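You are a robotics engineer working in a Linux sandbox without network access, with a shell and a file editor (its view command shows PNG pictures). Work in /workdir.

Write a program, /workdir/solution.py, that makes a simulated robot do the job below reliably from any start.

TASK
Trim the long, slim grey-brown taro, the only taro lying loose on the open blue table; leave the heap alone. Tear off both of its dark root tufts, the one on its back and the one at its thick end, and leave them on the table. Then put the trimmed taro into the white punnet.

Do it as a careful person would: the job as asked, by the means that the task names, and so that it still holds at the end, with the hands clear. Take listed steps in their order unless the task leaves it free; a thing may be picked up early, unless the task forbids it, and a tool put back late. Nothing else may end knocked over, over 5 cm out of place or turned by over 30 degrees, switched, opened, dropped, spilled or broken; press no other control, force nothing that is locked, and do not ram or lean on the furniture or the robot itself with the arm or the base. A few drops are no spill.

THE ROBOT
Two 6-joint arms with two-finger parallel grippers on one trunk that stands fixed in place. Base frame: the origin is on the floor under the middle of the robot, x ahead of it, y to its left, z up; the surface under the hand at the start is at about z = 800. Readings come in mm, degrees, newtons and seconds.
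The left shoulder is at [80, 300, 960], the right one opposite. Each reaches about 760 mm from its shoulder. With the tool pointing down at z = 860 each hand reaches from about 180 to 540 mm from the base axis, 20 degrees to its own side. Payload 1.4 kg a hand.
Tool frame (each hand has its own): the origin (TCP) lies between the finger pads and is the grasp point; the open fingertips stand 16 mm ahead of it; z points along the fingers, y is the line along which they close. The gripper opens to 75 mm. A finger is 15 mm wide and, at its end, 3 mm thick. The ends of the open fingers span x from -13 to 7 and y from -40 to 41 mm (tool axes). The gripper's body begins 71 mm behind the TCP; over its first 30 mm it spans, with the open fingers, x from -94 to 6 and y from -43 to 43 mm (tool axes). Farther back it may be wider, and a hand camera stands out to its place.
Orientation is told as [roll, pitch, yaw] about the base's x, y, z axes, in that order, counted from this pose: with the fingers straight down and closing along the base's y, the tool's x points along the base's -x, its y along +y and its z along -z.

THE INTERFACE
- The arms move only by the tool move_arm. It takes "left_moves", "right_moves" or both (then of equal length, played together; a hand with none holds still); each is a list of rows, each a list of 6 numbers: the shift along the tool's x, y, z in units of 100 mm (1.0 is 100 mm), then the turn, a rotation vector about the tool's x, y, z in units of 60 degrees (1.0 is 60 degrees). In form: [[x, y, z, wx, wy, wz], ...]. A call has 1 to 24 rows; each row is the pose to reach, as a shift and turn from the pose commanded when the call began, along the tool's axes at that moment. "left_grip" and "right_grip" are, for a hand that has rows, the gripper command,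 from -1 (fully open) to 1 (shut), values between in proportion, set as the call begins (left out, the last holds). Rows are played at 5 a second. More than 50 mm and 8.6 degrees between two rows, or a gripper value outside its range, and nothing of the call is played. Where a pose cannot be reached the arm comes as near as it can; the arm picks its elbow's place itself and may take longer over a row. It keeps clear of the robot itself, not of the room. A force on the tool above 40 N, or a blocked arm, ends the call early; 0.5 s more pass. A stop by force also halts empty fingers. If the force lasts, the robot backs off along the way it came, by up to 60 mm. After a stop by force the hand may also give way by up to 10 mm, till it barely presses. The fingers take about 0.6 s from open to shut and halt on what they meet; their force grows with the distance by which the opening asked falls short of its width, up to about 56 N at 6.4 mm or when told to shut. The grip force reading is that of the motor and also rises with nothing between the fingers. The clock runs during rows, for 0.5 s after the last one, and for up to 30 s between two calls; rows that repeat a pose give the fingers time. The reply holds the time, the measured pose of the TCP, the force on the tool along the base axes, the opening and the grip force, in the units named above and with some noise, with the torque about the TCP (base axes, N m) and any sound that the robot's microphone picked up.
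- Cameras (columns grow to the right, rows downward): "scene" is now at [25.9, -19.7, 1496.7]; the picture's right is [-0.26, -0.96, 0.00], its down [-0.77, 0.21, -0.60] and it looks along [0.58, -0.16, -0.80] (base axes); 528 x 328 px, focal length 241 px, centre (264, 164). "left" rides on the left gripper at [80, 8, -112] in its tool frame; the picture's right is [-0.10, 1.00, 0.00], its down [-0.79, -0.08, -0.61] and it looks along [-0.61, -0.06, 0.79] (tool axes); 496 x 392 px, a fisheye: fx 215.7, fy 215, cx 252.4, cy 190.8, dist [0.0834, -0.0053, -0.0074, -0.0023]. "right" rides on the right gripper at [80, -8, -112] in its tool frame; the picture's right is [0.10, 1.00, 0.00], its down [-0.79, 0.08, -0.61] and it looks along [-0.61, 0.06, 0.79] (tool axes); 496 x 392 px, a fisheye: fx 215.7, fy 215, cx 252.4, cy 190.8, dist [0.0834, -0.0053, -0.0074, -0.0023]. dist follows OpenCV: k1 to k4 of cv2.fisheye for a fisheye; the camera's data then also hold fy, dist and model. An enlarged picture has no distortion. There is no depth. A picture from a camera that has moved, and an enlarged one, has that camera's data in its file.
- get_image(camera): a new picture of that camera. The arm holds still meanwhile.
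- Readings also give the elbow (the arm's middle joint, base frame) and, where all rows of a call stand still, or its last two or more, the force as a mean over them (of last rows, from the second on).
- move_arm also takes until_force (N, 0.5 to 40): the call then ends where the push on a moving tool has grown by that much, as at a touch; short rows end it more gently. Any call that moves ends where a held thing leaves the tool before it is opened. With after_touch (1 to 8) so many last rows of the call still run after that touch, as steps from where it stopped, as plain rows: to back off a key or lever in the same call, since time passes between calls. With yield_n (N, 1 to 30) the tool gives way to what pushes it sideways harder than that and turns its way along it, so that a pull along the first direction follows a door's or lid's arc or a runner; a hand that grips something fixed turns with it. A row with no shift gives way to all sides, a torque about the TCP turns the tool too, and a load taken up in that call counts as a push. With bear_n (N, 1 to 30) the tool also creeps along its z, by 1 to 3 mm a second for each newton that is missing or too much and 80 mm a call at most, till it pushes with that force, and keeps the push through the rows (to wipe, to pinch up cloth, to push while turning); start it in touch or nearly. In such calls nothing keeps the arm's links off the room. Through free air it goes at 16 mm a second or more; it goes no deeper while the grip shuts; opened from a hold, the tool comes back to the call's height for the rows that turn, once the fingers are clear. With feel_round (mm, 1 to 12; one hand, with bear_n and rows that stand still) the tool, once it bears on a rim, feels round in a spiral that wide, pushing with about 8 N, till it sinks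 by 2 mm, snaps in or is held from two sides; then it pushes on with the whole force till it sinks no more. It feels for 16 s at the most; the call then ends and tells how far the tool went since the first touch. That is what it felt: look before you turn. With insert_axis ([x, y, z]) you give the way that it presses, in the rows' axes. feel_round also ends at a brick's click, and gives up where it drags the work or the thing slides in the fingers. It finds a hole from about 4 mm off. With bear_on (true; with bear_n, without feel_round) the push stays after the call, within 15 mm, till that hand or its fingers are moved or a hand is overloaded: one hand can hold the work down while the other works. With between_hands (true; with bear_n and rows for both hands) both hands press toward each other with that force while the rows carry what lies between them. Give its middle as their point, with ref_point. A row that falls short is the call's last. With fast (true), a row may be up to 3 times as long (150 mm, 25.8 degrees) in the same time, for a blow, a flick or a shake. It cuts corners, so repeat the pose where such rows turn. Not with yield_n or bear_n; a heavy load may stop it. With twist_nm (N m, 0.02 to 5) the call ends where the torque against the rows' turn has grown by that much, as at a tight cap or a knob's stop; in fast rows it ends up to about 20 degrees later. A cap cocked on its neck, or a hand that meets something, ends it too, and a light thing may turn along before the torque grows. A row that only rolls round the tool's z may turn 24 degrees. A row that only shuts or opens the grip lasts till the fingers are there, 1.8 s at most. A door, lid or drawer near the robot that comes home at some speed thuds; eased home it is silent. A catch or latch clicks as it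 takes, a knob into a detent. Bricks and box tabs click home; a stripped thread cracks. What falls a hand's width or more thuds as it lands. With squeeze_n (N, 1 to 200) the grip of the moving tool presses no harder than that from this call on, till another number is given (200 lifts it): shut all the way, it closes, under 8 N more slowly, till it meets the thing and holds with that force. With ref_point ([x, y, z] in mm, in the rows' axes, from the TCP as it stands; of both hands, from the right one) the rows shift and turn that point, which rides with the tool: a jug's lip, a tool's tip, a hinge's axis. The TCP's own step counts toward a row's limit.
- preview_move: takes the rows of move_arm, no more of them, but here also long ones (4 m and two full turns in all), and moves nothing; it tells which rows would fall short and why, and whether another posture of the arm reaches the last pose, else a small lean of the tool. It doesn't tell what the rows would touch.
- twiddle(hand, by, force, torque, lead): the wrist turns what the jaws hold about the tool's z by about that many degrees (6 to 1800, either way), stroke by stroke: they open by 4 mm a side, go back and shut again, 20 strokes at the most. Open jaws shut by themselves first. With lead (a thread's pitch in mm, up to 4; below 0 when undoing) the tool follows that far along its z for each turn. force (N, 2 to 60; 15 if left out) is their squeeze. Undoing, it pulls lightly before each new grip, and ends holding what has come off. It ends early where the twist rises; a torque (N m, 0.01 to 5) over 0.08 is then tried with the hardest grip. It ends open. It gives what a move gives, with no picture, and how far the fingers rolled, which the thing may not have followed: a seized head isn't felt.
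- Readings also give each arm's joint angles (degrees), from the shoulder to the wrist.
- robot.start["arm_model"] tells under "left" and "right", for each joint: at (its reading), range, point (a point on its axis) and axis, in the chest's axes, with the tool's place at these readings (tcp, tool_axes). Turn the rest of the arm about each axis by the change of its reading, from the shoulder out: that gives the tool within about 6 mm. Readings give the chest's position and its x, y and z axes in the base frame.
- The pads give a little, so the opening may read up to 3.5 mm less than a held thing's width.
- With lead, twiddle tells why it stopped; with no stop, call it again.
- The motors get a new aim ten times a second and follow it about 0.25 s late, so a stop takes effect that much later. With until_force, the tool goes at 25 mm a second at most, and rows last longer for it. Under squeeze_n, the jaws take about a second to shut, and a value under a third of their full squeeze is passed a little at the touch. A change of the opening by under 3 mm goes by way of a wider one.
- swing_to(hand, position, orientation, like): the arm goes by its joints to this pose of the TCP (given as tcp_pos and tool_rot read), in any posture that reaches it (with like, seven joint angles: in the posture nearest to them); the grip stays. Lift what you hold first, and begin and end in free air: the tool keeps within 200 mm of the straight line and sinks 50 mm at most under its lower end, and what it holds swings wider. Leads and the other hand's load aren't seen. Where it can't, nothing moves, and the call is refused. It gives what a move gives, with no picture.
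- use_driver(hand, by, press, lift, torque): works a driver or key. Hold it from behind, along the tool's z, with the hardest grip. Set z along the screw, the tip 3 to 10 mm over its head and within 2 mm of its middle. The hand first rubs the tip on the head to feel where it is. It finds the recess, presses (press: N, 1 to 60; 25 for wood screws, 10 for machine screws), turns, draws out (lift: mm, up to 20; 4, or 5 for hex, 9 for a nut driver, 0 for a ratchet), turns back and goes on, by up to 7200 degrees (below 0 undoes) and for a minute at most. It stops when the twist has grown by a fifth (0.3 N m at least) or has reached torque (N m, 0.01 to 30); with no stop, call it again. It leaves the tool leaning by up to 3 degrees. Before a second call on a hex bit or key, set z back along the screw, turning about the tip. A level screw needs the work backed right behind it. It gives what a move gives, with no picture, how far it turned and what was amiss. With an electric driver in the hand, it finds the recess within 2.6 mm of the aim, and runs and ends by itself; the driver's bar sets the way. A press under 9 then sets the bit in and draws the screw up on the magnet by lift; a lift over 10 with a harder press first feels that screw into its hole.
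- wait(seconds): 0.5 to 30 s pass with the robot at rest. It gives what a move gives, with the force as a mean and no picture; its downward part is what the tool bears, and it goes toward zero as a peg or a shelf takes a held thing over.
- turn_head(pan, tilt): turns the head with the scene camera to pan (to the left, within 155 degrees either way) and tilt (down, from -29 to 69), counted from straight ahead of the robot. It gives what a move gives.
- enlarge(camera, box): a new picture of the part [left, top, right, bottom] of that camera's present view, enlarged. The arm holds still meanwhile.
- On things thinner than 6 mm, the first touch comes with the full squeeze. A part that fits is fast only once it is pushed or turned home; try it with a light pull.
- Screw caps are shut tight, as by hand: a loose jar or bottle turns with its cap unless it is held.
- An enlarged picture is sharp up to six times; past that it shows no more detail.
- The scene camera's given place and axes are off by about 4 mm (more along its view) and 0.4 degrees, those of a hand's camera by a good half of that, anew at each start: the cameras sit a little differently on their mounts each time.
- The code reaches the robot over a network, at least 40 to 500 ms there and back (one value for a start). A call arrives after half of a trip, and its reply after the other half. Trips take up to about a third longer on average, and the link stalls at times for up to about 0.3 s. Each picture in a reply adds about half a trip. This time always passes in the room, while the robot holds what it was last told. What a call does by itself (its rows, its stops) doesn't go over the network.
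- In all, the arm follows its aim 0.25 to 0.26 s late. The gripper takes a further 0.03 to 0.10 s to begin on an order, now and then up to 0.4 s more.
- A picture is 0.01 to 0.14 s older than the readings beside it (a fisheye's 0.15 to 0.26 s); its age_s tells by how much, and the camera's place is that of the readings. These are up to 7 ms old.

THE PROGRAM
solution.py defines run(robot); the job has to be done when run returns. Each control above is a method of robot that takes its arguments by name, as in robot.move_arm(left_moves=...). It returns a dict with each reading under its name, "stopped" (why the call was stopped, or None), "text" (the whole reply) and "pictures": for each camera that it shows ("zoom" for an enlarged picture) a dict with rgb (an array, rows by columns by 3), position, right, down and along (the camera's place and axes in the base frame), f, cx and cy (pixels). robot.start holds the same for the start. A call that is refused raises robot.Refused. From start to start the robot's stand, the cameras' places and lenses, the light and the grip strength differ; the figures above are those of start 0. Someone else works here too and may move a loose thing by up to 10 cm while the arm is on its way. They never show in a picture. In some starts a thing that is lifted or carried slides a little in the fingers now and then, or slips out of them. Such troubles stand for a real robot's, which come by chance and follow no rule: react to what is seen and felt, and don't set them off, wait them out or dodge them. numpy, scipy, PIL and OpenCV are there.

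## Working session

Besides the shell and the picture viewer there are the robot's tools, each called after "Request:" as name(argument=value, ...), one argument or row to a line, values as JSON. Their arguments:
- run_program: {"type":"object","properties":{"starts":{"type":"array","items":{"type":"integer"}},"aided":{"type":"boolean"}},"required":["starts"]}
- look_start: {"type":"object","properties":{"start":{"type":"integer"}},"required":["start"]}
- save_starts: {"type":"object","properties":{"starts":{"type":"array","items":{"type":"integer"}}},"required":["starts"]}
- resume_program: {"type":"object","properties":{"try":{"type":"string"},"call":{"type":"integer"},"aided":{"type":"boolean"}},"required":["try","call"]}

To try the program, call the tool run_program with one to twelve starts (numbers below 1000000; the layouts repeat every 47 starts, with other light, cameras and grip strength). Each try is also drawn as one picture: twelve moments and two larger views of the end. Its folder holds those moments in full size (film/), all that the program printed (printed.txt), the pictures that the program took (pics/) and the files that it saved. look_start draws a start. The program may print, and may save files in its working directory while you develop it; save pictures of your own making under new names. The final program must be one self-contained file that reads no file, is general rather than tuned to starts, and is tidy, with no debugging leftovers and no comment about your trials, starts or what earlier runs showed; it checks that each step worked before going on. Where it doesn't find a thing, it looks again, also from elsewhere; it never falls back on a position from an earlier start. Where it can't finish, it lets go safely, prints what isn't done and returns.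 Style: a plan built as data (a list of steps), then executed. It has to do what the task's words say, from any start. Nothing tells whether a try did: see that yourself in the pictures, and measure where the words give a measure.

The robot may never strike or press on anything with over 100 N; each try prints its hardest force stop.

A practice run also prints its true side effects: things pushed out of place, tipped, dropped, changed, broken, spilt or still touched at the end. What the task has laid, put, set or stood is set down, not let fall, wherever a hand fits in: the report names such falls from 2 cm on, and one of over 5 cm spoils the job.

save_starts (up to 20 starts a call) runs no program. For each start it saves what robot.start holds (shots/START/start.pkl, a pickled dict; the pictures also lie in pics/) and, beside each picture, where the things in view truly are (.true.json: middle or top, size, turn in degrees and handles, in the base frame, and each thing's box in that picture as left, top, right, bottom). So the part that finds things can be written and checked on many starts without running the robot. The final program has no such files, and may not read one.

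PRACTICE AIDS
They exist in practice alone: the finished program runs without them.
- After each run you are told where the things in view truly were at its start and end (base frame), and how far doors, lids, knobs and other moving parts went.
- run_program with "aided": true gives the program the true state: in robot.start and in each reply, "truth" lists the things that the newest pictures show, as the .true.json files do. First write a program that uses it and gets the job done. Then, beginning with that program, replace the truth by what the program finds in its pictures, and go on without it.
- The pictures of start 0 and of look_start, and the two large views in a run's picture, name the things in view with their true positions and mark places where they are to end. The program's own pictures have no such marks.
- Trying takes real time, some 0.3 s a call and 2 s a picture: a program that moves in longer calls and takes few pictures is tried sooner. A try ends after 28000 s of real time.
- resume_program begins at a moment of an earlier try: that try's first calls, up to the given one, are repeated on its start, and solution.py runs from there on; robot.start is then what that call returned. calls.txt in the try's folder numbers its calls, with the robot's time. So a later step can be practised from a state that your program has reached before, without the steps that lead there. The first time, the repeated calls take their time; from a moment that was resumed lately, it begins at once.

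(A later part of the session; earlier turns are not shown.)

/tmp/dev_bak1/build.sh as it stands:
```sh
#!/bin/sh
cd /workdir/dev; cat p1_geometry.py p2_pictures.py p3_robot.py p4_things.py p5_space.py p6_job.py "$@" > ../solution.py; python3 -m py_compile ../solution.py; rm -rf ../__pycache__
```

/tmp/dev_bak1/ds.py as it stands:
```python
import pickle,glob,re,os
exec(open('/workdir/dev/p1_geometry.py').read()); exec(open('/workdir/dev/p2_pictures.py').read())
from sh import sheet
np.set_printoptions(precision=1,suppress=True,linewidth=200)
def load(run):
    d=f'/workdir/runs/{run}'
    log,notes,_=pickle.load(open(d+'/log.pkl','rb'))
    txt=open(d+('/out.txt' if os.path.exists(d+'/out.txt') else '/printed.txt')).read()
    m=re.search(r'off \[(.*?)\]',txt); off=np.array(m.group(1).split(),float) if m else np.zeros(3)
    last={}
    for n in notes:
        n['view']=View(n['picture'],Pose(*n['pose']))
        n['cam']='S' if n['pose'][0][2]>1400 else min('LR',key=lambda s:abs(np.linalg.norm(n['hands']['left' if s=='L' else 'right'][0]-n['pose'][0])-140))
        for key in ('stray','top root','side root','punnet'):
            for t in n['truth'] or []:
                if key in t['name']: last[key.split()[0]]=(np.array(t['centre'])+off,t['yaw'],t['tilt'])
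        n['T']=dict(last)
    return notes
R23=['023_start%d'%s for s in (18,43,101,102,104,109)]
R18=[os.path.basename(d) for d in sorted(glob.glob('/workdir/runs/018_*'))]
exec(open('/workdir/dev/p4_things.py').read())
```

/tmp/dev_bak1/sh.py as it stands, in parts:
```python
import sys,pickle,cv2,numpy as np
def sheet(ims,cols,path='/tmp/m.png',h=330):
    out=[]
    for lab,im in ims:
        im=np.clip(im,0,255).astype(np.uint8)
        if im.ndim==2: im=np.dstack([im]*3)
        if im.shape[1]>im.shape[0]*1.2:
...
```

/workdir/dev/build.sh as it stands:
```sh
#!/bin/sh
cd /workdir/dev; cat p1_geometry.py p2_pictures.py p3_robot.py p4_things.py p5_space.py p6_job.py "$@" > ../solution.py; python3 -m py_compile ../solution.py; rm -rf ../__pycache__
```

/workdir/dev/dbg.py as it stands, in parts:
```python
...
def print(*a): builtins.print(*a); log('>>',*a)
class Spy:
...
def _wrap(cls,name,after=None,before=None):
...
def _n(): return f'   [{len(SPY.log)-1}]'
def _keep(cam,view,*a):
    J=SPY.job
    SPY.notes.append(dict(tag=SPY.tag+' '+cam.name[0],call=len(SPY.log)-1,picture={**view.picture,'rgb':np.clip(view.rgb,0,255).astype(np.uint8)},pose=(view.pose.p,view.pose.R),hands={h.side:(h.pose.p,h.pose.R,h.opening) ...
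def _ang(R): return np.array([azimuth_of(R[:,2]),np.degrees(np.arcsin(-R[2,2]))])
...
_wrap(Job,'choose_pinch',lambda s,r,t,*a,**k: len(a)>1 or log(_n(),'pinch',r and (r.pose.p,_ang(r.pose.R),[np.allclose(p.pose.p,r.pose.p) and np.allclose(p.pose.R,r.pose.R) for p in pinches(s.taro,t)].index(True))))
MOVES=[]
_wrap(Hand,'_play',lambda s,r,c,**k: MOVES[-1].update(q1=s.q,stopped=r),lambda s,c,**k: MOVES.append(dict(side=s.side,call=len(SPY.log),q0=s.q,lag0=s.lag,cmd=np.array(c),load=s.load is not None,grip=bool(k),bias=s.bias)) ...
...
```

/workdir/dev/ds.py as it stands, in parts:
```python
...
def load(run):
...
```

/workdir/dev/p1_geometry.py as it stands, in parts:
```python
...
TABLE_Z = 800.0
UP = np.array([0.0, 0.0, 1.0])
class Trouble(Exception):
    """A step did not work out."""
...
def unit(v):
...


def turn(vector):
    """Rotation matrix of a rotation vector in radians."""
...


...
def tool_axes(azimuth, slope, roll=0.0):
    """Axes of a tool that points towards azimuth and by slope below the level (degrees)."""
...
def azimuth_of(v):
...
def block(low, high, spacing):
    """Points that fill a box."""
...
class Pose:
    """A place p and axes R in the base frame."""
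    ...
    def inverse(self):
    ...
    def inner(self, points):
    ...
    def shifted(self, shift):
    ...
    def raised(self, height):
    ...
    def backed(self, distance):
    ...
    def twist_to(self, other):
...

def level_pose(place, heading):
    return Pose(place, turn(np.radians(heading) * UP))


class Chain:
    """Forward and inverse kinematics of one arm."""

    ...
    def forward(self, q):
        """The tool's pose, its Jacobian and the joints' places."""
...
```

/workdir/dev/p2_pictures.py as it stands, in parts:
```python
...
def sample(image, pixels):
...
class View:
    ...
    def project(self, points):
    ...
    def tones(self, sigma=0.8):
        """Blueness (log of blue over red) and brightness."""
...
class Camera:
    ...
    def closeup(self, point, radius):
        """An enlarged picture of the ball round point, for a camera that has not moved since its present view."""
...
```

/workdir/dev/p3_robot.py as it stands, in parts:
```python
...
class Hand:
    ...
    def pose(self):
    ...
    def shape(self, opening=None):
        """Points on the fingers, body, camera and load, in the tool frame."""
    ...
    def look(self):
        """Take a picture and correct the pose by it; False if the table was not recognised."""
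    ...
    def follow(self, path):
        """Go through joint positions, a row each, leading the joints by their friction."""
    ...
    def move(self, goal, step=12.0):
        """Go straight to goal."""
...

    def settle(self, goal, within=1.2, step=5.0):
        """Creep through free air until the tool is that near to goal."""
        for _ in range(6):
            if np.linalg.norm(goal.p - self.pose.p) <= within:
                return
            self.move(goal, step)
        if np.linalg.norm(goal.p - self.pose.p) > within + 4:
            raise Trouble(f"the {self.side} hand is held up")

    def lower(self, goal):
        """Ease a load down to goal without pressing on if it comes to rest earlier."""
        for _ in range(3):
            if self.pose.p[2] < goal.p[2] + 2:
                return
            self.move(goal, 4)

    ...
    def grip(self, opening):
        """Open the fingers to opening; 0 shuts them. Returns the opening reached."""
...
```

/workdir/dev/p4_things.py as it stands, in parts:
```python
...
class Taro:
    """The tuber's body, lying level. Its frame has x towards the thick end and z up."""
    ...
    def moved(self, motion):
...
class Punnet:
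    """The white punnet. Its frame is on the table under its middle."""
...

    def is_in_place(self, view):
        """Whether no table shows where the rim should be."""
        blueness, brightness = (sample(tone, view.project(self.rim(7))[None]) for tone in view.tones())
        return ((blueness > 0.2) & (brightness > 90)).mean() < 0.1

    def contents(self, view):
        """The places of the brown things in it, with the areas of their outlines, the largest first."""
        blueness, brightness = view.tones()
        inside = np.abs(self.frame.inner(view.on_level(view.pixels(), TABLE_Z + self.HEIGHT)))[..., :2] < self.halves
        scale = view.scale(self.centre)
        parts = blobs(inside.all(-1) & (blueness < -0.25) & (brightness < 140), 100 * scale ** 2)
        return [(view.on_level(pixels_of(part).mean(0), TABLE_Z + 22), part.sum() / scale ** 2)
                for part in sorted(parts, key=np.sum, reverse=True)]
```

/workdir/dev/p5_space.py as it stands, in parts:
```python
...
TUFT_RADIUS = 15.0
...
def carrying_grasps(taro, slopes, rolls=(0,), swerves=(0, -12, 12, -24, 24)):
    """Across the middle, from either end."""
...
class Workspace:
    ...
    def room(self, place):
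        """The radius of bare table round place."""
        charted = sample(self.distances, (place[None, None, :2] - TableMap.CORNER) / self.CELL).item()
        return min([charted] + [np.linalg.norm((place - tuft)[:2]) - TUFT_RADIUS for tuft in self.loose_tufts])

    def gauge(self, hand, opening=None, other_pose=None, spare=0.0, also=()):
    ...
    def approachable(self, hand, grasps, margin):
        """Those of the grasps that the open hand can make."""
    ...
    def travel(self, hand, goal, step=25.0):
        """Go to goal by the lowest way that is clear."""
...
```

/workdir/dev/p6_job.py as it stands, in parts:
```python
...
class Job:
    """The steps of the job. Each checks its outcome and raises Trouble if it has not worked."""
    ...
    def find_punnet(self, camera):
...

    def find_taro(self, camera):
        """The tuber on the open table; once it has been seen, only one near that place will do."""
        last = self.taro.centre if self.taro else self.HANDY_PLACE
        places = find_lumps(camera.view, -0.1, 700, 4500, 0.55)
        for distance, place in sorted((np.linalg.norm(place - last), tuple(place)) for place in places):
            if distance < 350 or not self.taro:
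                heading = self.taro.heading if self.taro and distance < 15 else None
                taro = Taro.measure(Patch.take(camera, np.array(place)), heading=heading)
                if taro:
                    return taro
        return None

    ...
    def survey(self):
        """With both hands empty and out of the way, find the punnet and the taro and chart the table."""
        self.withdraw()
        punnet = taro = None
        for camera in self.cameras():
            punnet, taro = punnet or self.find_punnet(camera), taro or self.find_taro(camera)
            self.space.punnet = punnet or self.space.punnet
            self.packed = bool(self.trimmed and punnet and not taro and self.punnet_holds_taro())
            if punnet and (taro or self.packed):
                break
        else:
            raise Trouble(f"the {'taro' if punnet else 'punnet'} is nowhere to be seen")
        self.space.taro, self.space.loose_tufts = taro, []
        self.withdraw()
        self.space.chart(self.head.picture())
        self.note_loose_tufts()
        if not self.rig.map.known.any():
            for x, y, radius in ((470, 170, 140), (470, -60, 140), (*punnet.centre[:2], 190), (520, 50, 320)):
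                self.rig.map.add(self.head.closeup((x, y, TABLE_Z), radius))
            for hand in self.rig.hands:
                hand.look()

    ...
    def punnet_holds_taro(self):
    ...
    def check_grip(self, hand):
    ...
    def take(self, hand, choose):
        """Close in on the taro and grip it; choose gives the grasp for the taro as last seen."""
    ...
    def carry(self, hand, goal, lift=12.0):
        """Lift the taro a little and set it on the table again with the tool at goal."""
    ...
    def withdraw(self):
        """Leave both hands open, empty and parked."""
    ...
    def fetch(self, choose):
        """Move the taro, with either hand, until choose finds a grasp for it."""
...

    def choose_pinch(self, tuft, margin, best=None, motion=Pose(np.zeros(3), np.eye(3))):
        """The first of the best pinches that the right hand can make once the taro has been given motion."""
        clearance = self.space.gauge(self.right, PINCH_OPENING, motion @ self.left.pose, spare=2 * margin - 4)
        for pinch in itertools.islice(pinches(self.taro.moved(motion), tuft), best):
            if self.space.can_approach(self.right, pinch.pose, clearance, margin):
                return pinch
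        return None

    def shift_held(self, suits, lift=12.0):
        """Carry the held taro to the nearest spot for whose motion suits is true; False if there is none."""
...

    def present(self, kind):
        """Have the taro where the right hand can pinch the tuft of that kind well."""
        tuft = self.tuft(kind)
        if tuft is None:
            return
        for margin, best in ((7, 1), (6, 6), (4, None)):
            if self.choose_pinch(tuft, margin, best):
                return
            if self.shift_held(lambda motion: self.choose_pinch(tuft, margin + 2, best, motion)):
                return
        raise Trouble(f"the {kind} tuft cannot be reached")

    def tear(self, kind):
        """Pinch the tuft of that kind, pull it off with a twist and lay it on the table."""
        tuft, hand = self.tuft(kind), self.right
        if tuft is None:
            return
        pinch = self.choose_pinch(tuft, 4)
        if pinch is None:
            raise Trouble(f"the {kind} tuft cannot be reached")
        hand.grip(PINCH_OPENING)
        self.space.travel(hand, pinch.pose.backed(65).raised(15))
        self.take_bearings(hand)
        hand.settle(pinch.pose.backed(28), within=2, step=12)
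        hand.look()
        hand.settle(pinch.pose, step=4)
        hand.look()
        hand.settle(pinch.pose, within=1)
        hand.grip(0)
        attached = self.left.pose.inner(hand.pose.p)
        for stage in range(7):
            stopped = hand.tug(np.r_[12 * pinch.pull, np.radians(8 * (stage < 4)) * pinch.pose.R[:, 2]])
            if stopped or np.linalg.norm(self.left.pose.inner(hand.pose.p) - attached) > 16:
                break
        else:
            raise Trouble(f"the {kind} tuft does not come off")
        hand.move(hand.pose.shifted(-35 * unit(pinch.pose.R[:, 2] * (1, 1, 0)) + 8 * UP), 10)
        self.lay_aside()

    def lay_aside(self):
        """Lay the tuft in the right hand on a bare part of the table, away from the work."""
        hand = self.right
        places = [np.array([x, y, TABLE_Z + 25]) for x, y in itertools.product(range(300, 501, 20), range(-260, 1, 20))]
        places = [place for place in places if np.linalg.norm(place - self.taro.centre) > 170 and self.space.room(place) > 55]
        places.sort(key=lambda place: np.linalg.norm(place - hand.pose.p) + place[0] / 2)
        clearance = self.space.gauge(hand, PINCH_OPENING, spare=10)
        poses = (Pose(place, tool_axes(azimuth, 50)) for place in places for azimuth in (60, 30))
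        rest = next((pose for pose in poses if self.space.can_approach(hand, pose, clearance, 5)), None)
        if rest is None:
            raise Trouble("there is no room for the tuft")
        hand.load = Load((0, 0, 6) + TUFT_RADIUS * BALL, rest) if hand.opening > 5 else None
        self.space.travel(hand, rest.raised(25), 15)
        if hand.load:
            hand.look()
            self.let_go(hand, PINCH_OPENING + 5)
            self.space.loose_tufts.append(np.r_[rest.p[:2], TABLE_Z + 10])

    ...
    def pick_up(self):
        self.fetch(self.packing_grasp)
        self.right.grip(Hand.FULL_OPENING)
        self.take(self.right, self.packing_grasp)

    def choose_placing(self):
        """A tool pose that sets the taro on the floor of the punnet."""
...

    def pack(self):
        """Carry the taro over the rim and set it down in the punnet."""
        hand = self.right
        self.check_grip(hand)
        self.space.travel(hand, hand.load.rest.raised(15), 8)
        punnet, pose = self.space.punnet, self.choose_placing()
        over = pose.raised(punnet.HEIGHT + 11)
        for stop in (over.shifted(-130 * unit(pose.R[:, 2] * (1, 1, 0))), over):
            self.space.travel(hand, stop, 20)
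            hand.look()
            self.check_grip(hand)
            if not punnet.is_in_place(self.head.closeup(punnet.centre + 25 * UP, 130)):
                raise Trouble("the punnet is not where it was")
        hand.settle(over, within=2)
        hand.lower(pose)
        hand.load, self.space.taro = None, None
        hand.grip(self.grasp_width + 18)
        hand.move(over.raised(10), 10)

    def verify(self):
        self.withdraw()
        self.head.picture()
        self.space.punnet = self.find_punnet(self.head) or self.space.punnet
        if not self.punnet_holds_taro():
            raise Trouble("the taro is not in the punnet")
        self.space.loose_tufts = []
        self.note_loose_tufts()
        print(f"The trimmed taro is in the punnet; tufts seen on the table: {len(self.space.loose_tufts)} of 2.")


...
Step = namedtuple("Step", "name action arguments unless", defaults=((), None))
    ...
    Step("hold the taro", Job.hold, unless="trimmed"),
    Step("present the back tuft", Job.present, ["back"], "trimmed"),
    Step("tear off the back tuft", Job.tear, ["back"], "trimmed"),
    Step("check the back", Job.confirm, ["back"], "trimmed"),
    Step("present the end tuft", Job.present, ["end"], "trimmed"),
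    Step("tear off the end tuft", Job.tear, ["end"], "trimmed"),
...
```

```bash
cd /workdir; cat > dev/mv.py <<'E'
import sys
from ds import *
log,notes,M=pickle.load(open(f'/workdir/runs/{sys.argv[1]}/log.pkl','rb'))
ch={s:Chain(log[0][2],s) for s in('left','right')}
for m in M:
    if int(sys.argv[2])<=m['call']<=int(sys.argv[3]):
        r=log[m['call']][2]; s=m['side']; f=lambda q: ch[s].forward(q+m['bias'][:6])[0].p+m['bias'][6:]
        print(m['call'],s[0],len(m['cmd']),'cmd',f(m['cmd'][-1]),'got',f(m['q1']),'lag',np.degrees(m['cmd'][-1]-m['q1']),'F',r[s+'_contact_force'],'w',r[s+'_gripper_width'],r.get('heard') or '')
E
grep -n -B3 '>> Could' runs/026_start122/out.txt runs/026_start123/out.txt | cut -c1-220
```

```text
runs/026_start122/out.txt-28-== tear off the end tuft [73] 
runs/026_start122/out.txt-29-   [73] pinch (array([504.1,  59.2, 825. ]), array([103.5,  40. ]), 0)
runs/026_start122/out.txt-30-   [74] right grip 40 -> 40.0 [449.  -74.5 877.4] [60.  50.3]
runs/026_start122/out.txt:31:>> Could not tear off the end tuft: the right hand is held up.
--
runs/026_start123/out.txt-9-== tear off the back tuft [29] 
runs/026_start123/out.txt-10-   [29] pinch (array([507. ,  68.7, 847.7]), array([82.9, 26.9]), 0)
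runs/026_start123/out.txt-11-   [30] right grip 40 -> 40.0 [ 401.  -301.2  887.3] [-139.9   88.1]
runs/026_start123/out.txt:12:>> Could not tear off the back tuft: the right hand is held up.
```

```bash
cd /workdir/dev; python3 mv.py 026_start122 74 98; echo; python3 mv.py 026_start123 31 48; echo;  python3 mv.py 026_start121 126 133; echo;  python3 mv.py 026_start119 131 140
```

```text
74 r 3 cmd [452.4 -73.9 885.3] got [449.  -74.5 877.4] lag [-0.2 -0.6 -0.6  0.2 -0.3 -0.3] F [0.5, 0.9, -2.2] w 40.0 
75 r 9 cmd [514.2  12.4 878.7] got [516.1   9.1 880.2] lag [ 0.3  1.5 -2.6  1.9 -0.4 -0.5] F [-12.8, -5.0, -2.9] w 40.0 
77 r 5 cmd [504.6  39.9 833.1] got [507.1  36.  828.5] lag [ 0.4 -0.8  0.7 -0.4 -0.4  0.2] F [13.2, 5.4, -0.3] w 40.0 
78 r 3 cmd [506.7  41.8 846.6] got [507.1  37.9 836.7] lag [ 0.3 -1.1 -0.   0.  -0.1 -0. ] F [-0.7, -1.3, -0.8] w 40.0 
79 r 2 cmd [509.5  41.9 853.9] got [510.6  39.9 846.3] lag [ 0.3 -1.   0.1  0.4  0.3 -0.3] F [10.5, 2.7, -0.2] w 40.0 
80 r 2 cmd [506.8  39.3 848.5] got [506.7  37.5 845. ] lag [ 0.3 -0.5  0.1 -0.2  0.4  0.1] F [-6.5, -2.6, -1.9] w 40.0 
81 r 2 cmd [510.6  40.3 844.2] got [510.9  39.5 848. ] lag [ 0.2  0.5 -0.1 -0.2  0.3  0.1] F [-6.1, -3.2, -0.8] w 40.0 
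82 r 2 cmd [507.3  38.2 836.5] got [506.9  37.3 840.2] lag [ 0.1  1.  -1.2  0.6  0.2 -0.3] F [-13.7, -5.8, 0.1] w 40.0 
84 r 8 cmd [504.6  61.3 821.1] got [506.1  60.3 827.8] lag [ 0.2  0.7 -0.  -0.4  0.3  0.6] F [-5.8, -2.6, 1.0] w 40.0 
85 r 2 cmd [500.8  59.2 816.1] got [502.5  58.8 821.2] lag [ 0.2  0.4  0.1 -0.1  0.4  0.1] F [1.9, 0.4, 0.1] w 40.0 
86 r 3 cmd [503.9  60.2 823.7] got [504.4  59.  821.7] lag [ 0.2 -0.2 -0.2  0.3  0.4 -0.1] F [1.1, 0.3, -0.5] w 40.0 
87 r 2 cmd [503.8  60.7 830.4] got [501.1  57.7 822. ] lag [ 0.2 -0.9 -0.1 -0.5  0.3  0.4] F [-1.1, -1.5, -1.6] w 40.0 
88 r 3 cmd [505.9  61.4 832.1] got [505.6  59.  824.6] lag [ 0.3 -0.7 -0.3  0.3  0.2 -0.1] F [8.9, 5.3, -2.9] w 40.0 
89 r 2 cmd [504.9  61.8 832.9] got [503.5  59.4 825.3] lag [ 0.2 -0.5 -0.7  0.4  0.2 -0.2] F [8.0, 2.8, -2.2] w 40.0 
91 r 2 cmd [505.8  61.3 833.3] got [505.   59.9 826.7] lag [ 0.1 -0.8  0.2 -0.1  0.1  0.1] F [7.8, 3.1, -0.8] w 40.0 
92 r 2 cmd [504.5  60.  829.9] got [503.3  58.3 821.3] lag [ 0.1 -0.7 -0.4  0.3 -0.1  0.3] F [9.6, 3.6, -1.4] w 40.0 
93 r 2 cmd [504.9  61.1 833.4] got [503.5  58.1 824.5] lag [ 0.2 -0.6 -0.7  0.2 -0.1  0.4] F [-8.7, -3.3, -1.0] w 40.0 
94 r 2 cmd [505.2  62.8 832.9] got [505.8  60.9 827.7] lag [ 0.2 -0.3 -0.5  0.5 -0.2  0.2] F [11.1, 5.3, -1.4] w 40.0 
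95 r 2 cmd [503.7  60.5 828. ] got [506.   59.6 831.4] lag [ 0.1 -0.2  1.2 -0.9 -0.2  0.1] F [5.3, 1.0, 0.1] w 40.0 
96 r 3 cmd [501.9  60.8 824.4] got [502.4  58.6 819. ] lag [ 0.2 -0.5 -0.   0.1 -0.2  0.2] F [12.0, 3.9, -0.7] w 40.0 
97 r 3 cmd [501.9  60.8 824.4] got [501.8  58.4 816.9] lag [ 0.2 -0.5 -0.5  0.5 -0.2  0.1] F [7.2, 2.3, -0.5] w 61.9 
98 r 8 cmd [508.7  39.2 876.8] got [505.4  38.3 865.9] lag [-0.2 -0.1 -1.9  1.2 -0.4 -0.3] F [-2.3, -0.4, -3.1] w 61.9 

31 r 19 cmd [500.7  14.7 890.8] got [500.9  12.4 894.9] lag [ 0.1  0.9 -0.7  0.3 -0.5 -0.4] F [-8.0, -2.5, 0.6] w 40.0 
33 r 5 cmd [505.3  46.5 858. ] got [503.1  44.4 861.2] lag [ 0.1  0.8 -0.2 -1.3  0.   0.5] F [-4.5, -3.0, 0.1] w 40.0 
35 r 8 cmd [508.8  71.7 845.8] got [507.9  70.2 849.9] lag [ 0.1  0.8 -0.5 -0.2  0.2  0.2] F [-6.8, -4.8, 1.9] w 40.0 
36 r 2 cmd [507.2  68.7 842.8] got [507.9  69.3 849.5] lag [-0.   0.9 -0.4  0.4 -0.1 -0.1] F [-5.7, -2.6, 1.4] w 40.0 
37 r 2 cmd [506.1  67.8 841. ] got [508.2  68.5 849.1] lag [-0.   0.9 -0.2  0.4 -0.3 -0.1] F [-4.2, -2.8, 1.7] w 40.0 
38 r 2 cmd [504.   68.2 839.3] got [507.5  68.5 848.6] lag [ 0.   1.   0.   0.2 -0.4  0.1] F [0.1, -0.8, 3.4] w 40.0 
40 r 2 cmd [503.4  67.4 837.4] got [507.7  69.  848.6] lag [-0.   0.9  0.5 -0.2 -0.4  0.1] F [-0.8, -1.2, 2.0] w 40.0 
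41 r 2 cmd [503.3  67.3 837.2] got [507.8  69.  848.6] lag [ 0.   0.9  0.7 -0.4 -0.2  0.2] F [0.7, 0.3, 3.0] w 40.0 
42 r 2 cmd [502.8  67.1 836.9] got [507.8  69.  848.6] lag [ 0.   0.8  0.8 -0.4 -0.2  0.2] F [1.0, 0.2, 2.4] w 40.0 
43 r 2 cmd [502.   66.8 836.2] got [507.5  69.4 848.5] lag [ 0.   0.8  0.8  0.1 -0.1 -0. ] F [2.2, 1.4, 2.2] w 40.0 
44 r 2 cmd [501.2  65.5 834.8] got [505.9  68.2 846.4] lag [ 0.1  0.7  0.5  0.7  0.4 -0.3] F [0.3, -0.8, 2.7] w 40.0 
45 r 2 cmd [503.6  67.5 838.5] got [504.1  66.9 843.9] lag [ 0.2  0.6 -0.1  0.   0.5 -0.2] F [-1.8, -1.0, 0.8] w 40.0 
46 r 3 cmd [503.6  67.5 838.5] got [504.1  67.1 843.8] lag [ 0.2  0.5 -0.1 -0.   0.6 -0.1] F [-1.6, -1.5, 1.0] w 62.1 
47 r 8 cmd [500.2  42.5 892.9] got [501.5  44.2 886.8] lag [-0.2 -0.9  0.1  0.9 -0.5 -0.7] F [5.2, 3.1, -1.9] w 62.1 
48 r 19 cmd [ 398.3 -302.5  883.3] got [ 397.3 -300.3  884.5] lag [-0.3  0.8 -0.7  0.5  0.2  0.3] F [-7.2, -1.1, -1.4] w 62.1 

127 r 3 cmd [593.8 -76.4 896. ] got [589.7 -76.5 892. ] lag [-0.1  0.1 -0.6 -0.3 -0.1 -0.2] F [1.6, 0.7, -0.1] w 35.5 
128 r 18 cmd [588.  -77.9 817.8] got [590.7 -76.4 829.7] lag [-0.1  0.9  0.7 -0.8  0.   0.3] F [0.0, -0.7, 3.0] w 35.5 
129 r 2 cmd [587.2 -76.9 815.4] got [593.4 -74.8 829.7] lag [0.  1.2 0.  1.1 0.1 0.3] F [3.1, 1.2, 3.1] w 35.5 
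130 r 3 cmd [587.9 -76.  817.5] got [593.3 -73.9 829.7] lag [ 0.   1.3 -1.   2.3  0.1  0.3] F [-4.1, -2.7, 2.0] w 35.5 
131 r 3 cmd [587.9 -76.  817.5] got [589.5 -75.6 822.8] lag [ 0.   0.6 -0.3  0.5  0.1  0.3] F [-0.1, -0.8, 1.0] w 53.3 
132 r 9 cmd [591.4 -75.7 911.5] got [588.6 -76.7 895.8] lag [-0.1 -1.1 -0.9  0.5 -0.1  0.1] F [-0.8, 0.0, -2.8] w 53.3 
133 r 3 cmd [591.4 -75.7 911.5] got [588.5 -76.8 895.8] lag [-0.  -1.1 -0.7  0.3 -0.1  0.1] F [-0.1, -0.7, -2.1] w 74.9 

132 r 9 cmd [ 589.8 -136.3  888.8] got [ 584.8 -135.6  886. ] lag [-0.3  0.7 -1.7  0.8 -0.2 -0.3] F [-7.9, -1.4, -0.1] w 36.6 
135 r 3 cmd [ 593.9 -134.8  894.8] got [ 588.7 -135.7  891.4] lag [-0.2  0.4 -1.  -0.2 -0.4  0. ] F [-9.8, -2.4, -1.2] w 36.6 
136 r 18 cmd [ 586.3 -135.8  818.3] got [ 589.2 -134.6  829.9] lag [-0.1  1.1  0.4 -0.5 -0.1  0.4] F [-0.5, -0.1, 3.5] w 36.6 
137 r 2 cmd [ 587.  -135.9  816.7] got [ 590.7 -134.1  830.3] lag [-0.1  1.4 -0.   0.3 -0.   0.2] F [2.6, 1.8, 2.4] w 36.6 
138 r 3 cmd [ 586.7 -136.1  815.6] got [ 590.8 -134.   829.9] lag [-0.1  1.6 -0.5  1.  -0.2 -0. ] F [-4.4, -0.6, 3.3] w 36.6 
139 r 3 cmd [ 586.7 -136.1  815.6] got [ 591.3 -134.   831. ] lag [-0.1  1.7 -0.5  1.1 -0.2  0. ] F [-1.6, 0.4, 0.7] w 54.8 
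140 r 9 cmd [ 590.6 -134.7  911.1] got [ 586.  -135.5  896.7] lag [-0.1 -0.6 -1.7  1.1 -0.3 -0.1] F [-0.6, -0.5, -2.5] w 54.8 
```

```bash
cd /workdir/dev; cat > x_settle.py <<'E'

def _nudge(h, goal, cost, wr):
    J = h.chain.forward(h.q + h.bias[:6])[1]
    w = np.array([1, 1, 1, wr, wr, wr])
    step = np.linalg.lstsq(np.vstack([w[:, None] * J, np.diag(cost)]), np.r_[w * h.pose.twist_to(goal), np.zeros(6)], rcond=None)[0]
    h.follow([h.q + step / 2, h.q + step])
def run(robot):
    global SPY
    SPY=Spy(robot); job=Job(SPY); h=job.right; rng=np.random.default_rng(int(robot.start['left_tcp_pos'][0]*10))
    res=[]
    methods={'full':lambda g:h.move(g,4),'w60':lambda g:_nudge(h,g,[30,60,60,10,10,10],30),'w150':lambda g:_nudge(h,g,[60,150,150,10,10,10],30),'w300':lambda g:_nudge(h,g,[100,300,300,10,10,10],20)}
    for p,az,sl in (((490,60,900),103,40),((440,25,900),103,40),((500,110,920),84,27)):
        g0=Pose(p,tool_axes(az,sl)); job.space.travel(h,g0.backed(28))
        for rep in range(3):
            for name,m in methods.items():
                g=g0.shifted(rng.uniform(-6,6,3))
                h.move(g.backed(28),12); h.move(g,4)
                E=[g.inner(h.pose.p)]
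                for k in range(4):
                    m(g); E.append(g.inner(h.pose.p))
                res.append((name,p,np.array(E),np.degrees(np.linalg.norm(h.pose.twist_to(g)[3:]))))
    pickle.dump((res,MOVES),open('res.pkl','wb'))
E
./build.sh dbg.py x_settle.py
```

```text
(no output)
```

Request:
run_program(
  starts=[122,123,117],
  aided=true,
)

```text
start 122: the program ran to its end; ended at 344 s after 223 calls; force stops 0; side effects: none; picture: runs/027_start122/film.png
truly, at the start (base frame, mm): slim grey stray taro middle [557.0, 126.0, 817.0], turned -90.0 degrees; punnet middle [685.0, -80.0, 827.0], turned -90.0 degrees; right work glove middle [520.0, -396.0, 804.0], turned -94.0 degrees; top root tuft middle [558.0, 124.0, 845.0], turned -90.0 degrees; side root tuft middle [569.0, 91.0, 823.0], turned -90.0 degrees; mud cake middle [623.0, 513.0, 804.0], turned -80.0 degrees; left work glove middle [704.0, -395.0, 804.0], turned -87.0 degrees; mud cake middle [517.0, 644.0, 805.0], turned -105.0 degrees; scrubbing brush middle [847.0, 341.0, 842.0], turned -15.0 degrees
truly, at the end (base frame, mm): slim grey stray taro middle [557.0, 126.0, 817.0], turned -90.0 degrees; punnet middle [685.0, -80.0, 827.0], turned -90.0 degrees; top root tuft middle [558.0, 124.0, 845.0], turned -90.0 degrees; side root tuft middle [569.0, 91.0, 823.0], turned -90.0 degrees; mud cake middle [623.0, 513.0, 804.0], turned -80.0 degrees; mud cake middle [517.0, 644.0, 805.0], turned -105.0 degrees; scrubbing brush middle [847.0, 341.0, 842.0], turned -15.0 degrees

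start 123: the program ran to its end; ended at 280 s after 223 calls; force stops 0; side effects: none; picture: runs/027_start123/film.png
truly, at the start (base frame, mm): slim grey stray taro middle [507.0, 76.0, 817.0], turned -90.0 degrees; punnet middle [635.0, -130.0, 827.0], turned -90.0 degrees; right work glove middle [470.0, -446.0, 804.0], turned -94.0 degrees; mud cake middle [573.0, 463.0, 804.0], turned -80.0 degrees; top root tuft middle [508.0, 74.0, 845.0], turned -90.0 degrees; side root tuft middle [519.0, 41.0, 823.0], turned -90.0 degrees; left work glove middle [654.0, -445.0, 804.0], turned -87.0 degrees; mud cake middle [467.0, 594.0, 805.0], turned -105.0 degrees; scrubbing brush middle [797.0, 291.0, 842.0], turned -15.0 degrees; hand brush middle [820.0, -410.0, 839.0], turned -86.0 degrees
truly, at the end (base frame, mm): slim grey stray taro middle [507.0, 76.0, 817.0], turned -90.0 degrees; punnet middle [635.0, -130.0, 827.0], turned -90.0 degrees; top root tuft middle [508.0, 74.0, 845.0], turned -90.0 degrees; side root tuft middle [519.0, 41.0, 823.0], turned -90.0 degrees; mud cake middle [573.0, 463.0, 804.0], turned -80.0 degrees; mud cake middle [467.0, 594.0, 805.0], turned -105.0 degrees; scrubbing brush middle [797.0, 291.0, 842.0], turned -15.0 degrees

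start 117: the program ran to its end; ended at 325 s after 223 calls; force stops 0; side effects: none; picture: runs/027_start117/film.png
truly, at the start (base frame, mm): slim grey stray taro middle [507.0, 76.0, 817.0], turned -90.0 degrees; punnet middle [635.0, -130.0, 827.0], turned -90.0 degrees; right work glove middle [470.0, -446.0, 804.0], turned -94.0 degrees; top root tuft middle [508.0, 74.0, 845.0], turned -90.0 degrees; mud cake middle [573.0, 463.0, 804.0], turned -80.0 degrees; side root tuft middle [519.0, 41.0, 823.0], turned -90.0 degrees; left work glove middle [654.0, -445.0, 804.0], turned -87.0 degrees; mud cake middle [467.0, 594.0, 805.0], turned -105.0 degrees; scrubbing brush middle [797.0, 291.0, 842.0], turned -15.0 degrees; hand brush middle [820.0, -410.0, 839.0], turned -86.0 degrees
truly, at the end (base frame, mm): slim grey stray taro middle [507.0, 76.0, 817.0], turned -90.0 degrees; punnet middle [635.0, -130.0, 827.0], turned -90.0 degrees; top root tuft middle [508.0, 74.0, 845.0], turned -90.0 degrees; side root tuft middle [519.0, 41.0, 823.0], turned -90.0 degrees; mud cake middle [573.0, 463.0, 804.0], turned -80.0 degrees; mud cake middle [467.0, 594.0, 805.0], turned -105.0 degrees; scrubbing brush middle [797.0, 291.0, 842.0], turned -15.0 degrees
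```

```bash
cd /workdir/dev; cat > e15.py <<'E'
from ds import *
import sys
R=[]
for d in sorted(glob.glob(f'/workdir/runs/{sys.argv[1]}_*')): R+=pickle.load(open(d+'/res.pkl','rb'))[0]
for name in dict.fromkeys(r[0] for r in R):
    E=np.array([r[2] for r in R if r[0]==name]); 
    print(name,'rms xyz per iter',*[np.sqrt((E[:,k]**2).mean(0)) for k in range(E.shape[1])],'max',np.linalg.norm(E,axis=2).max(0),'ang',round(np.mean([r[3] for r in R if r[0]==name]),1))
E
python3 e15.py 027
```

```text
full rms xyz per iter [2.7 1.2 2.1] [1.7 1.  1.4] [1.1 0.7 0.9] [1.8 0.7 1.2] [1.5 0.7 1.3] max [9.5 6.5 4.7 6.6 6.1] ang 0.2
w60 rms xyz per iter [3.3 1.2 2.6] [1.9 1.  1.5] [3.1 1.4 2.1] [1.6 1.4 1.1] [2.5 1.3 1.9] max [12.6  6.3 14.   5.3 13. ] ang 0.4
w150 rms xyz per iter [2.7 1.4 2. ] [2.1 1.4 1.3] [2.1 1.1 1.2] [1.4 0.9 1. ] [1.7 1.3 1. ] max [9.5 5.1 6.  3.6 6.2] ang 0.5
w300 rms xyz per iter [3.1 1.4 2.6] [1.8 1.4 1.2] [2.  1.4 1.4] [2.2 1.5 1.3] [2.5 1.4 1.3] max [ 9.5  4.8  7.5  9.1 11.1] ang 1.1
```

```bash
cd /workdir/dev; cat > e16.py <<'E'
from ds import *
np.set_printoptions(precision=2,suppress=True,linewidth=200,sign=' ',floatmode='fixed')
res,M=pickle.load(open('/workdir/runs/027_start122/res.pkl','rb'))
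for m in M[1:25]+M[43:49]:
    dc=np.degrees(m['cmd'][-1]-m['q0']-m['lag0'])
    print(m['call'],len(m['cmd']),'dcmd',dc[:5],'dq',np.degrees(m['q1']-m['q0'])[:5],'lag',np.degrees(m['cmd'][-1]-m['q1'])[:5], 'J3',round(np.degrees(m['q1'][2])))
E
python3 e16.py
```

```text
6 2 dcmd [ 0.33 -3.39  3.87 -1.92 -0.12] dq [ 0.36 -2.22  3.35 -1.91 -0.22] lag [ 0.20 -1.58  1.46 -1.00 -0.51] J3 40
7 8 dcmd [ 2.28 -0.09  2.92 -6.00  1.57] dq [ 2.23 -0.78  2.95 -5.26  0.62] lag [ 0.26 -0.89  1.43 -1.74  0.45] J3 43
8 4 dcmd [ 0.01  1.18  0.71 -1.02  0.13] dq [ 0.02  0.14  1.74 -2.46  0.42] lag [ 0.24  0.15  0.40 -0.29  0.15] J3 44
9 2 dcmd [-0.03  0.86 -1.51  1.77 -0.51] dq [ 0.10  0.43 -0.93  1.52 -0.01] lag [ 0.12  0.58 -0.18 -0.05 -0.35] J3 43
10 2 dcmd [-0.23  0.03  0.27 -0.77 -0.24] dq [-0.17  0.48  0.21 -1.04 -0.22] lag [ 0.06  0.13 -0.13  0.22 -0.38] J3 44
11 3 dcmd [ 0.11 -0.93 -0.13  0.79 -0.02] dq [ 0.16 -0.15  0.04  0.58 -0.04] lag [ 0.00 -0.65 -0.30  0.43 -0.35] J3 44
12 4 dcmd [-3.08  2.04 -6.96  8.12 -0.84] dq [-2.92  0.35 -6.59  8.38 -0.77] lag [-0.16  1.04 -0.67  0.17 -0.42] J3 37
13 10 dcmd [ 2.77  0.88  4.38 -7.02  1.27] dq [ 2.31  1.58  3.04 -5.99  0.29] lag [ 0.30  0.34  0.67 -0.86  0.56] J3 40
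14 2 dcmd [ 0.00 -0.46 -0.23 -0.18  0.10] dq [ 0.18 -0.08  0.89 -1.54  0.57] lag [ 0.13 -0.04 -0.45  0.49  0.09] J3 41
15 2 dcmd [-0.39 -1.03 -0.29  0.56 -0.93] dq [-0.20 -0.41 -0.79  0.90 -0.23] lag [-0.06 -0.66  0.05  0.15 -0.61] J3 40
16 2 dcmd [ 0.17  0.16  0.09  0.39  0.09] dq [ 0.15 -0.13 -0.06  0.68 -0.27] lag [-0.04 -0.37  0.20 -0.13 -0.25] J3 40
17 2 dcmd [-0.08  0.40  0.17 -0.71  0.78] dq [-0.17  0.02  0.69 -0.96  0.41] lag [ 0.06  0.00 -0.31  0.12  0.11] J3 41
18 4 dcmd [-2.40 -2.70 -0.09  4.72 -1.28] dq [-2.10 -2.24 -0.09  4.74 -0.62] lag [-0.24 -0.46 -0.31  0.10 -0.55] J3 41
19 9 dcmd [ 2.79  1.88  3.76 -6.81  1.03] dq [ 2.25  0.52  3.97 -6.71  0.23] lag [ 0.29  0.90 -0.52  0.00  0.26] J3 45
20 2 dcmd [-0.01 -0.07 -0.02 -0.86  0.21] dq [ 0.03  0.44 -0.24 -1.01  0.15] lag [ 0.25  0.39 -0.30  0.14  0.32] J3 44
21 2 dcmd [-0.36 -0.41 -0.20  1.01 -1.22] dq [-0.12  0.00  0.16  0.46 -0.32] lag [ 0.02 -0.03 -0.66  0.70 -0.58] J3 45
22 2 dcmd [-0.23 -0.47 -0.09  0.12 -0.38] dq [-0.23 -0.18 -1.08  1.21 -0.31] lag [ 0.01 -0.31  0.34 -0.40 -0.65] J3 43
23 2 dcmd [ 0.64  0.29  0.15 -0.18  1.88] dq [ 0.45  0.19 -0.32  0.10  1.12] lag [ 0.20 -0.21  0.80 -0.68  0.10] J3 43
24 3 dcmd [-2.13  1.71 -6.61  7.22 -1.31] dq [-1.71  0.96 -5.66  6.48 -0.77] lag [-0.22  0.54 -0.15  0.06 -0.43] J3 37
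25 9 dcmd [ 2.76  0.79  3.83 -6.71  1.30] dq [ 2.37  0.77  3.18 -6.24  0.61] lag [ 0.16  0.56  0.49 -0.40  0.25] J3 41
26 2 dcmd [-0.29 -0.06 -0.03 -0.03 -0.41] dq [-0.19  0.23 -0.02 -0.18 -0.23] lag [ 0.07  0.27  0.49 -0.25  0.08] J3 41
27 2 dcmd [-0.39 -0.13 -0.06  0.20 -1.36] dq [-0.00 -0.14  0.23 -0.09 -0.45] lag [-0.31  0.28  0.20  0.04 -0.83] J3 41
28 2 dcmd [-0.13 -0.11 -0.05  0.01 -0.29] dq [-0.15 -0.02  0.76 -0.36 -0.24] lag [-0.29  0.20 -0.62  0.42 -0.89] J3 42
29 2 dcmd [-0.32 -0.24 -0.04 -0.70 -1.13] dq [-0.32 -0.03  0.56 -0.96 -1.19] lag [-0.29 -0.01 -1.22  0.68 -0.82] J3 42
48 4 dcmd [-3.45  0.07 -4.98  7.94 -0.69] dq [-3.02 -0.73 -3.52  6.65 -0.37] lag [-0.35  0.62 -1.82  1.24 -0.53] J3 36
49 9 dcmd [ 2.77  1.06  4.81 -7.24  1.00] dq [ 2.12  1.00  3.02 -5.54  0.10] lag [ 0.30  0.68 -0.03 -0.46  0.37] J3 39
50 2 dcmd [-0.34 -0.10 -0.05 -0.47 -0.93] dq [-0.05  0.06  0.29 -1.14 -0.08] lag [ 0.01  0.52 -0.38  0.21 -0.48] J3 39
51 2 dcmd [-0.57 -0.19 -0.09  0.50 -1.02] dq [-0.35  0.22 -0.45  0.58 -0.99] lag [-0.21  0.11 -0.02  0.13 -0.51] J3 39
52 2 dcmd [-0.09 -0.11 -0.05  0.17 -0.38] dq [ 0.01 -0.20  0.58 -0.36 -0.01] lag [-0.31  0.20 -0.65  0.66 -0.89] J3 39
53 2 dcmd [-0.10 -0.15 -0.03 -0.08 -0.59] dq [-0.23  0.04 -1.11  0.84 -1.02] lag [-0.19  0.01  0.43 -0.27 -0.46] J3 38
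```

```bash
cd /workdir/dev; cat > e15.py <<'E'
from ds import *
import sys
R=[]
for d in sorted(glob.glob(f'/workdir/runs/{sys.argv[1]}_*')): R+=pickle.load(open(d+'/res.pkl','rb'))[0]
for p in dict.fromkeys(r[1] for r in R):
  for name in dict.fromkeys(r[0] for r in R):
    E=np.array([r[2] for r in R if r[0]==name and r[1]==p]); n=np.linalg.norm(E,axis=2)
    print(p,name,'rms',np.sqrt((n**2).mean(0)),'max',n.max(0))
E
python3 e15.py 027
```

```text
(490, 60, 900) full rms [5.6 3.2 2.1 3.1 2.7] max [9.5 6.5 4.7 6.6 6.1]
(490, 60, 900) w60 rms [6.3 3.4 6.2 3.4 5.4] max [12.6  6.3 14.   5.3 13. ]
(490, 60, 900) w150 rms [4.7 3.4 3.9 2.6 3.1] max [9.5 4.  6.  3.6 6.2]
(490, 60, 900) w300 rms [6.1 2.8 4.4 4.7 5. ] max [ 9.5  4.4  7.5  9.1 11.1]
(440, 25, 900) full rms [1.8 2.2 1.6 2.2 2.3] max [3.8 3.3 2.8 3.4 3.3]
(440, 25, 900) w60 rms [4.  2.5 2.5 2.  2.2] max [5.8 3.4 4.4 3.3 5.8]
(440, 25, 900) w150 rms [3.9 1.7 2.3 1.9 2.3] max [7.  2.9 4.1 2.6 5.1]
(440, 25, 900) w300 rms [3.9 2.2 1.8 1.6 1.5] max [6.5 4.  2.8 2.5 2.2]
(500, 110, 920) full rms [1.8 1.5 1.1 1.1 0.9] max [3.4 2.5 2.  2.6 1.6]
(500, 110, 920) w60 rms [1.4 1.5 1.4 1.3 1.1] max [2.6 3.2 2.7 2.2 1.6]
(500, 110, 920) w150 rms [1.5 3.1 1.  0.7 1.3] max [2.2 5.1 1.5 1.1 2.5]
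(500, 110, 920) w300 rms [1.8 2.7 1.2 1.1 1.2] max [3.6 4.8 1.9 1.6 2.7]
```

```bash
cd /workdir/dev; python3 - <<'E'
def sub(p,a,b):
    s=open(p).read(); assert s.count(a)==1,(p,a,s.count(a)); open(p,'w').write(s.replace(a,b))
def between(p,a,b,new):
    s=open(p).read(); i=s.index(a); j=s.index(b,i); open(p,'w').write(s[:i]+new+s[j:])
between('p3_robot.py','    def settle(','    def lower(','''    def settle(self, goal, within=1.2, step=5.0):
        """Creep through free air until the tool is that near to goal, allowing a little more with each try."""
        for attempt in range(12):
            if np.linalg.norm(goal.p - self.pose.p) <= within + 0.25 * attempt:
                return
            self.move(goal, step)
        raise Trouble(f"the {self.side} hand is held up")

''')
between('p4_things.py','    def is_in_place(','    def contents(','''    def traced(self, view):
        """The punnet where view shows it, also if it has been moved and is partly hidden; None if it is gone."""
        blueness, brightness = view.tones()
        table, white = (blueness > 0.2) & (brightness > 90), (blueness < 0.2) & (brightness > 165)
        if sample(table, view.project(self.rim(7))[None]).mean() < 0.1:
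            return self
        shifts = block((-120, -120, 0), (120, 120, 0), 4)[::2, None]
        fits = []
        for angle in range(-90, 90, 5):
            turned = Punnet(self.frame @ level_pose(np.zeros(3), angle), self.halves)
            rim, foot, around = (view.project(ring[::3] + shifts)
                                 for ring in (turned.rim(5), turned.rim(20, 0), turned.rim(-5)))
            score = (sample(white, rim).mean(1) + sample(table, around).mean(1)
                     - 3 * sample(table, rim).mean(1) - 3 * sample(table, foot).mean(1))
            fits.append((score.max(), turned.frame.shifted(shifts[score.argmax(), 0])))
        score, frame = max(fits, key=lambda fit: fit[0])
        return Punnet(frame, self.halves) if score > 0.6 else None

''')
sub('p5_space.py','''        return min([charted] + [np.linalg.norm((place - tuft)[:2]) - TUFT_RADIUS for tuft in self.loose_tufts])
''','''        to_punnet = np.linalg.norm((self.punnet.walls - place)[:, :2], axis=1).min()
        return min(charted, to_punnet, *(np.linalg.norm((place - tuft)[:2]) - TUFT_RADIUS for tuft in self.loose_tufts))
''')
p='p6_job.py'
sub(p,'''    def find_taro(self''','''    def watch_punnet(self):
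        """Follow the punnet if it has been moved; True if it is where it was."""
        known = self.space.punnet
        found = known.traced(self.head.closeup(known.centre + 25 * UP, 250))
        if found is None:
            raise Trouble("the punnet is not where it was")
        self.space.punnet = found
        return found is known

    def find_taro(self''')
sub(p,'''            punnet, taro = punnet or self.find_punnet(camera), taro or self.find_taro(camera)
            self.space.punnet = punnet or self.space.punnet
            self.packed = bool(self.trimmed and punnet and not taro and self.punnet_holds_taro())
            if punnet and (taro or self.packed):
                break
''','''            punnet = punnet or self.find_punnet(camera)
            self.space.punnet = punnet or self.space.punnet
            self.packed = bool(self.trimmed and punnet and self.punnet_holds_taro())
            if self.packed:
                return
            taro = taro or self.find_taro(camera)
            if punnet and taro:
                break
''')
between(p,'    def present(','    def tear(','''    def present(self):
        """Have the taro where the right hand can pinch its tufts well, or failing that at all."""
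        def in_reach(margin, best, motion=STAYING):
            return all(self.choose_pinch(tuft, margin, best, motion) for tuft in self.tufts)

        self.watch_punnet()
        for margin, best in ((8, 1), (6, 1), (6, 6), (4, None)):
            if in_reach(margin, best) or self.shift_held(lambda motion: in_reach(margin + 2, best, motion)):
                return
        raise Trouble("the tufts cannot be reached")

''')
sub(p,'motion=Pose(np.zeros(3), np.eye(3))','motion=STAYING')
sub('p1_geometry.py','''def level_pose(place, heading):
    return Pose(place, turn(np.radians(heading) * UP))
''','''def level_pose(place, heading):
    return Pose(place, turn(np.radians(heading) * UP))


STAYING = level_pose(np.zeros(3), 0)
''')
sub(p,'''        hand = self.right
        places = [np.array([x, y, TABLE_Z + 25])''','''        hand = self.right
        self.watch_punnet()
        places = [np.array([x, y, TABLE_Z + 25])''')
sub(p,'''        self.fetch(self.packing_grasp)
''','''        self.watch_punnet()
        self.fetch(self.packing_grasp)
''')
between(p,'    def pack(','    def verify(','''    def bring_over(self, pose):
        """Carry the taro over the rim to above pose; False if the punnet has been moved meanwhile."""
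        over = pose.raised(Punnet.HEIGHT + 11)
        for stop in (over.shifted(-130 * unit(pose.R[:, 2] * (1, 1, 0))), over):
            self.space.travel(self.right, stop, 20)
            self.right.look()
            self.check_grip(self.right)
            if not self.watch_punnet():
                return False
        self.right.settle(over, within=2)
        return True

    def pack(self):
        """Set the taro down in the punnet."""
        hand = self.right
        self.check_grip(hand)
        self.space.travel(hand, hand.load.rest.raised(15), 8)
        placings = (self.choose_placing() for _ in range(3))
        pose = next((pose for pose in placings if self.bring_over(pose)), None)
        if pose is None:
            raise Trouble("the punnet does not stay in place")
        hand.lower(pose)
        hand.load, self.space.taro = None, self.taro.moved(pose @ hand.load.rest.inverse())
        hand.grip(self.grasp_width + 18)
        hand.move(pose.raised(Punnet.HEIGHT + 20), 10)

''')
sub(p,'''    Step("present the back tuft", Job.present, ["back"], "trimmed"),''','''    Step("present the tufts", Job.present, unless="trimmed"),''')
sub(p,'''Job.present, ["end"], "trimmed")''','''Job.present, unless="trimmed")''')
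sub('dbg.py','''MOVES=[]''','''_wrap(Job,'watch_punnet',lambda s,r: r or log(_n(),'PUNNET MOVED',s.space.punnet.centre,round(azimuth_of(s.space.punnet.frame.R[:,0]))))
MOVES=[]''')
sub('dbg.py',"hands={h.side","punnet=J and J.space.punnet and (J.space.punnet.frame.p,J.space.punnet.frame.R,J.space.punnet.halves),hands={h.side")
E
cat > x_trouble.py <<'E'

# ---- made-up troubles, by layout and light (development only)
def _once(cls,name,when,act,after=False):
    f=getattr(cls,name); done=[]
    def g(self,*a,**k):
        go=lambda: (not done and when(self,*a,**k)) and (done.append(1),log('!!',name),act(self,*a,**k))
        if not after: go()
        r=f(self,*a,**k)
        if after: go()
        return r
    setattr(cls,name,g)
def _fool_taro(shift,ang=0):
    def act(job,*a,**k):
        t=job.taro; job.space.taro=Taro(level_pose(t.centre+(*shift,0),t.heading+ang),t.length,t.radius)
    return act
def _fool_punnet(shift,ang=0):
    def act(job,*a,**k):
        p=job.space.punnet; job.space.punnet=Punnet(p.frame.shifted((*shift,0))@level_pose((0,0,0),ang),p.halves)
    return act
def _drop(hand):
    hand.grip(70); hand.move(hand.pose.backed(0).raised(0)) if hand.pose.p[2]>870 else hand.move(hand.pose.backed(50),12); hand.grip(0)
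def _put(job,x,y,heading):
    """Really move the taro, then forget everything about it."""
    goal=level_pose((x,y,job.taro.centre[2]),heading); motion=goal@job.taro.frame.inverse()
    grasps=list(carrying_grasps(job.taro,(55,45,70,38,32),(0,180),(0,-10,10)))
    for hand in job.rig.hands:
        for g in job.space.approachable(hand,grasps,3):
            if any(True for _ in job.space.approachable(hand,[motion@g],1)):
                at=job.taro.centre; job.take(hand,lambda t:g.shifted(t.centre-at)); job.carry(hand,motion@g); job.withdraw(); job.space.taro=None
                raise Trouble('(put)')
    log('CANNOT PUT')
T=lambda *a,**k: True
_run2=run
def run(robot):
    key=round(robot.start['left_tcp_pos'][0]*10+robot.start['right_tcp_pos'][1]*10+robot.start['left_tcp_pos'][2]*10)
    case=CASES[key%len(CASES)]; log('CASE',key%len(CASES)); case(); _run2(robot)
E
./build.sh dbg.py
```

```text
(no output)
```

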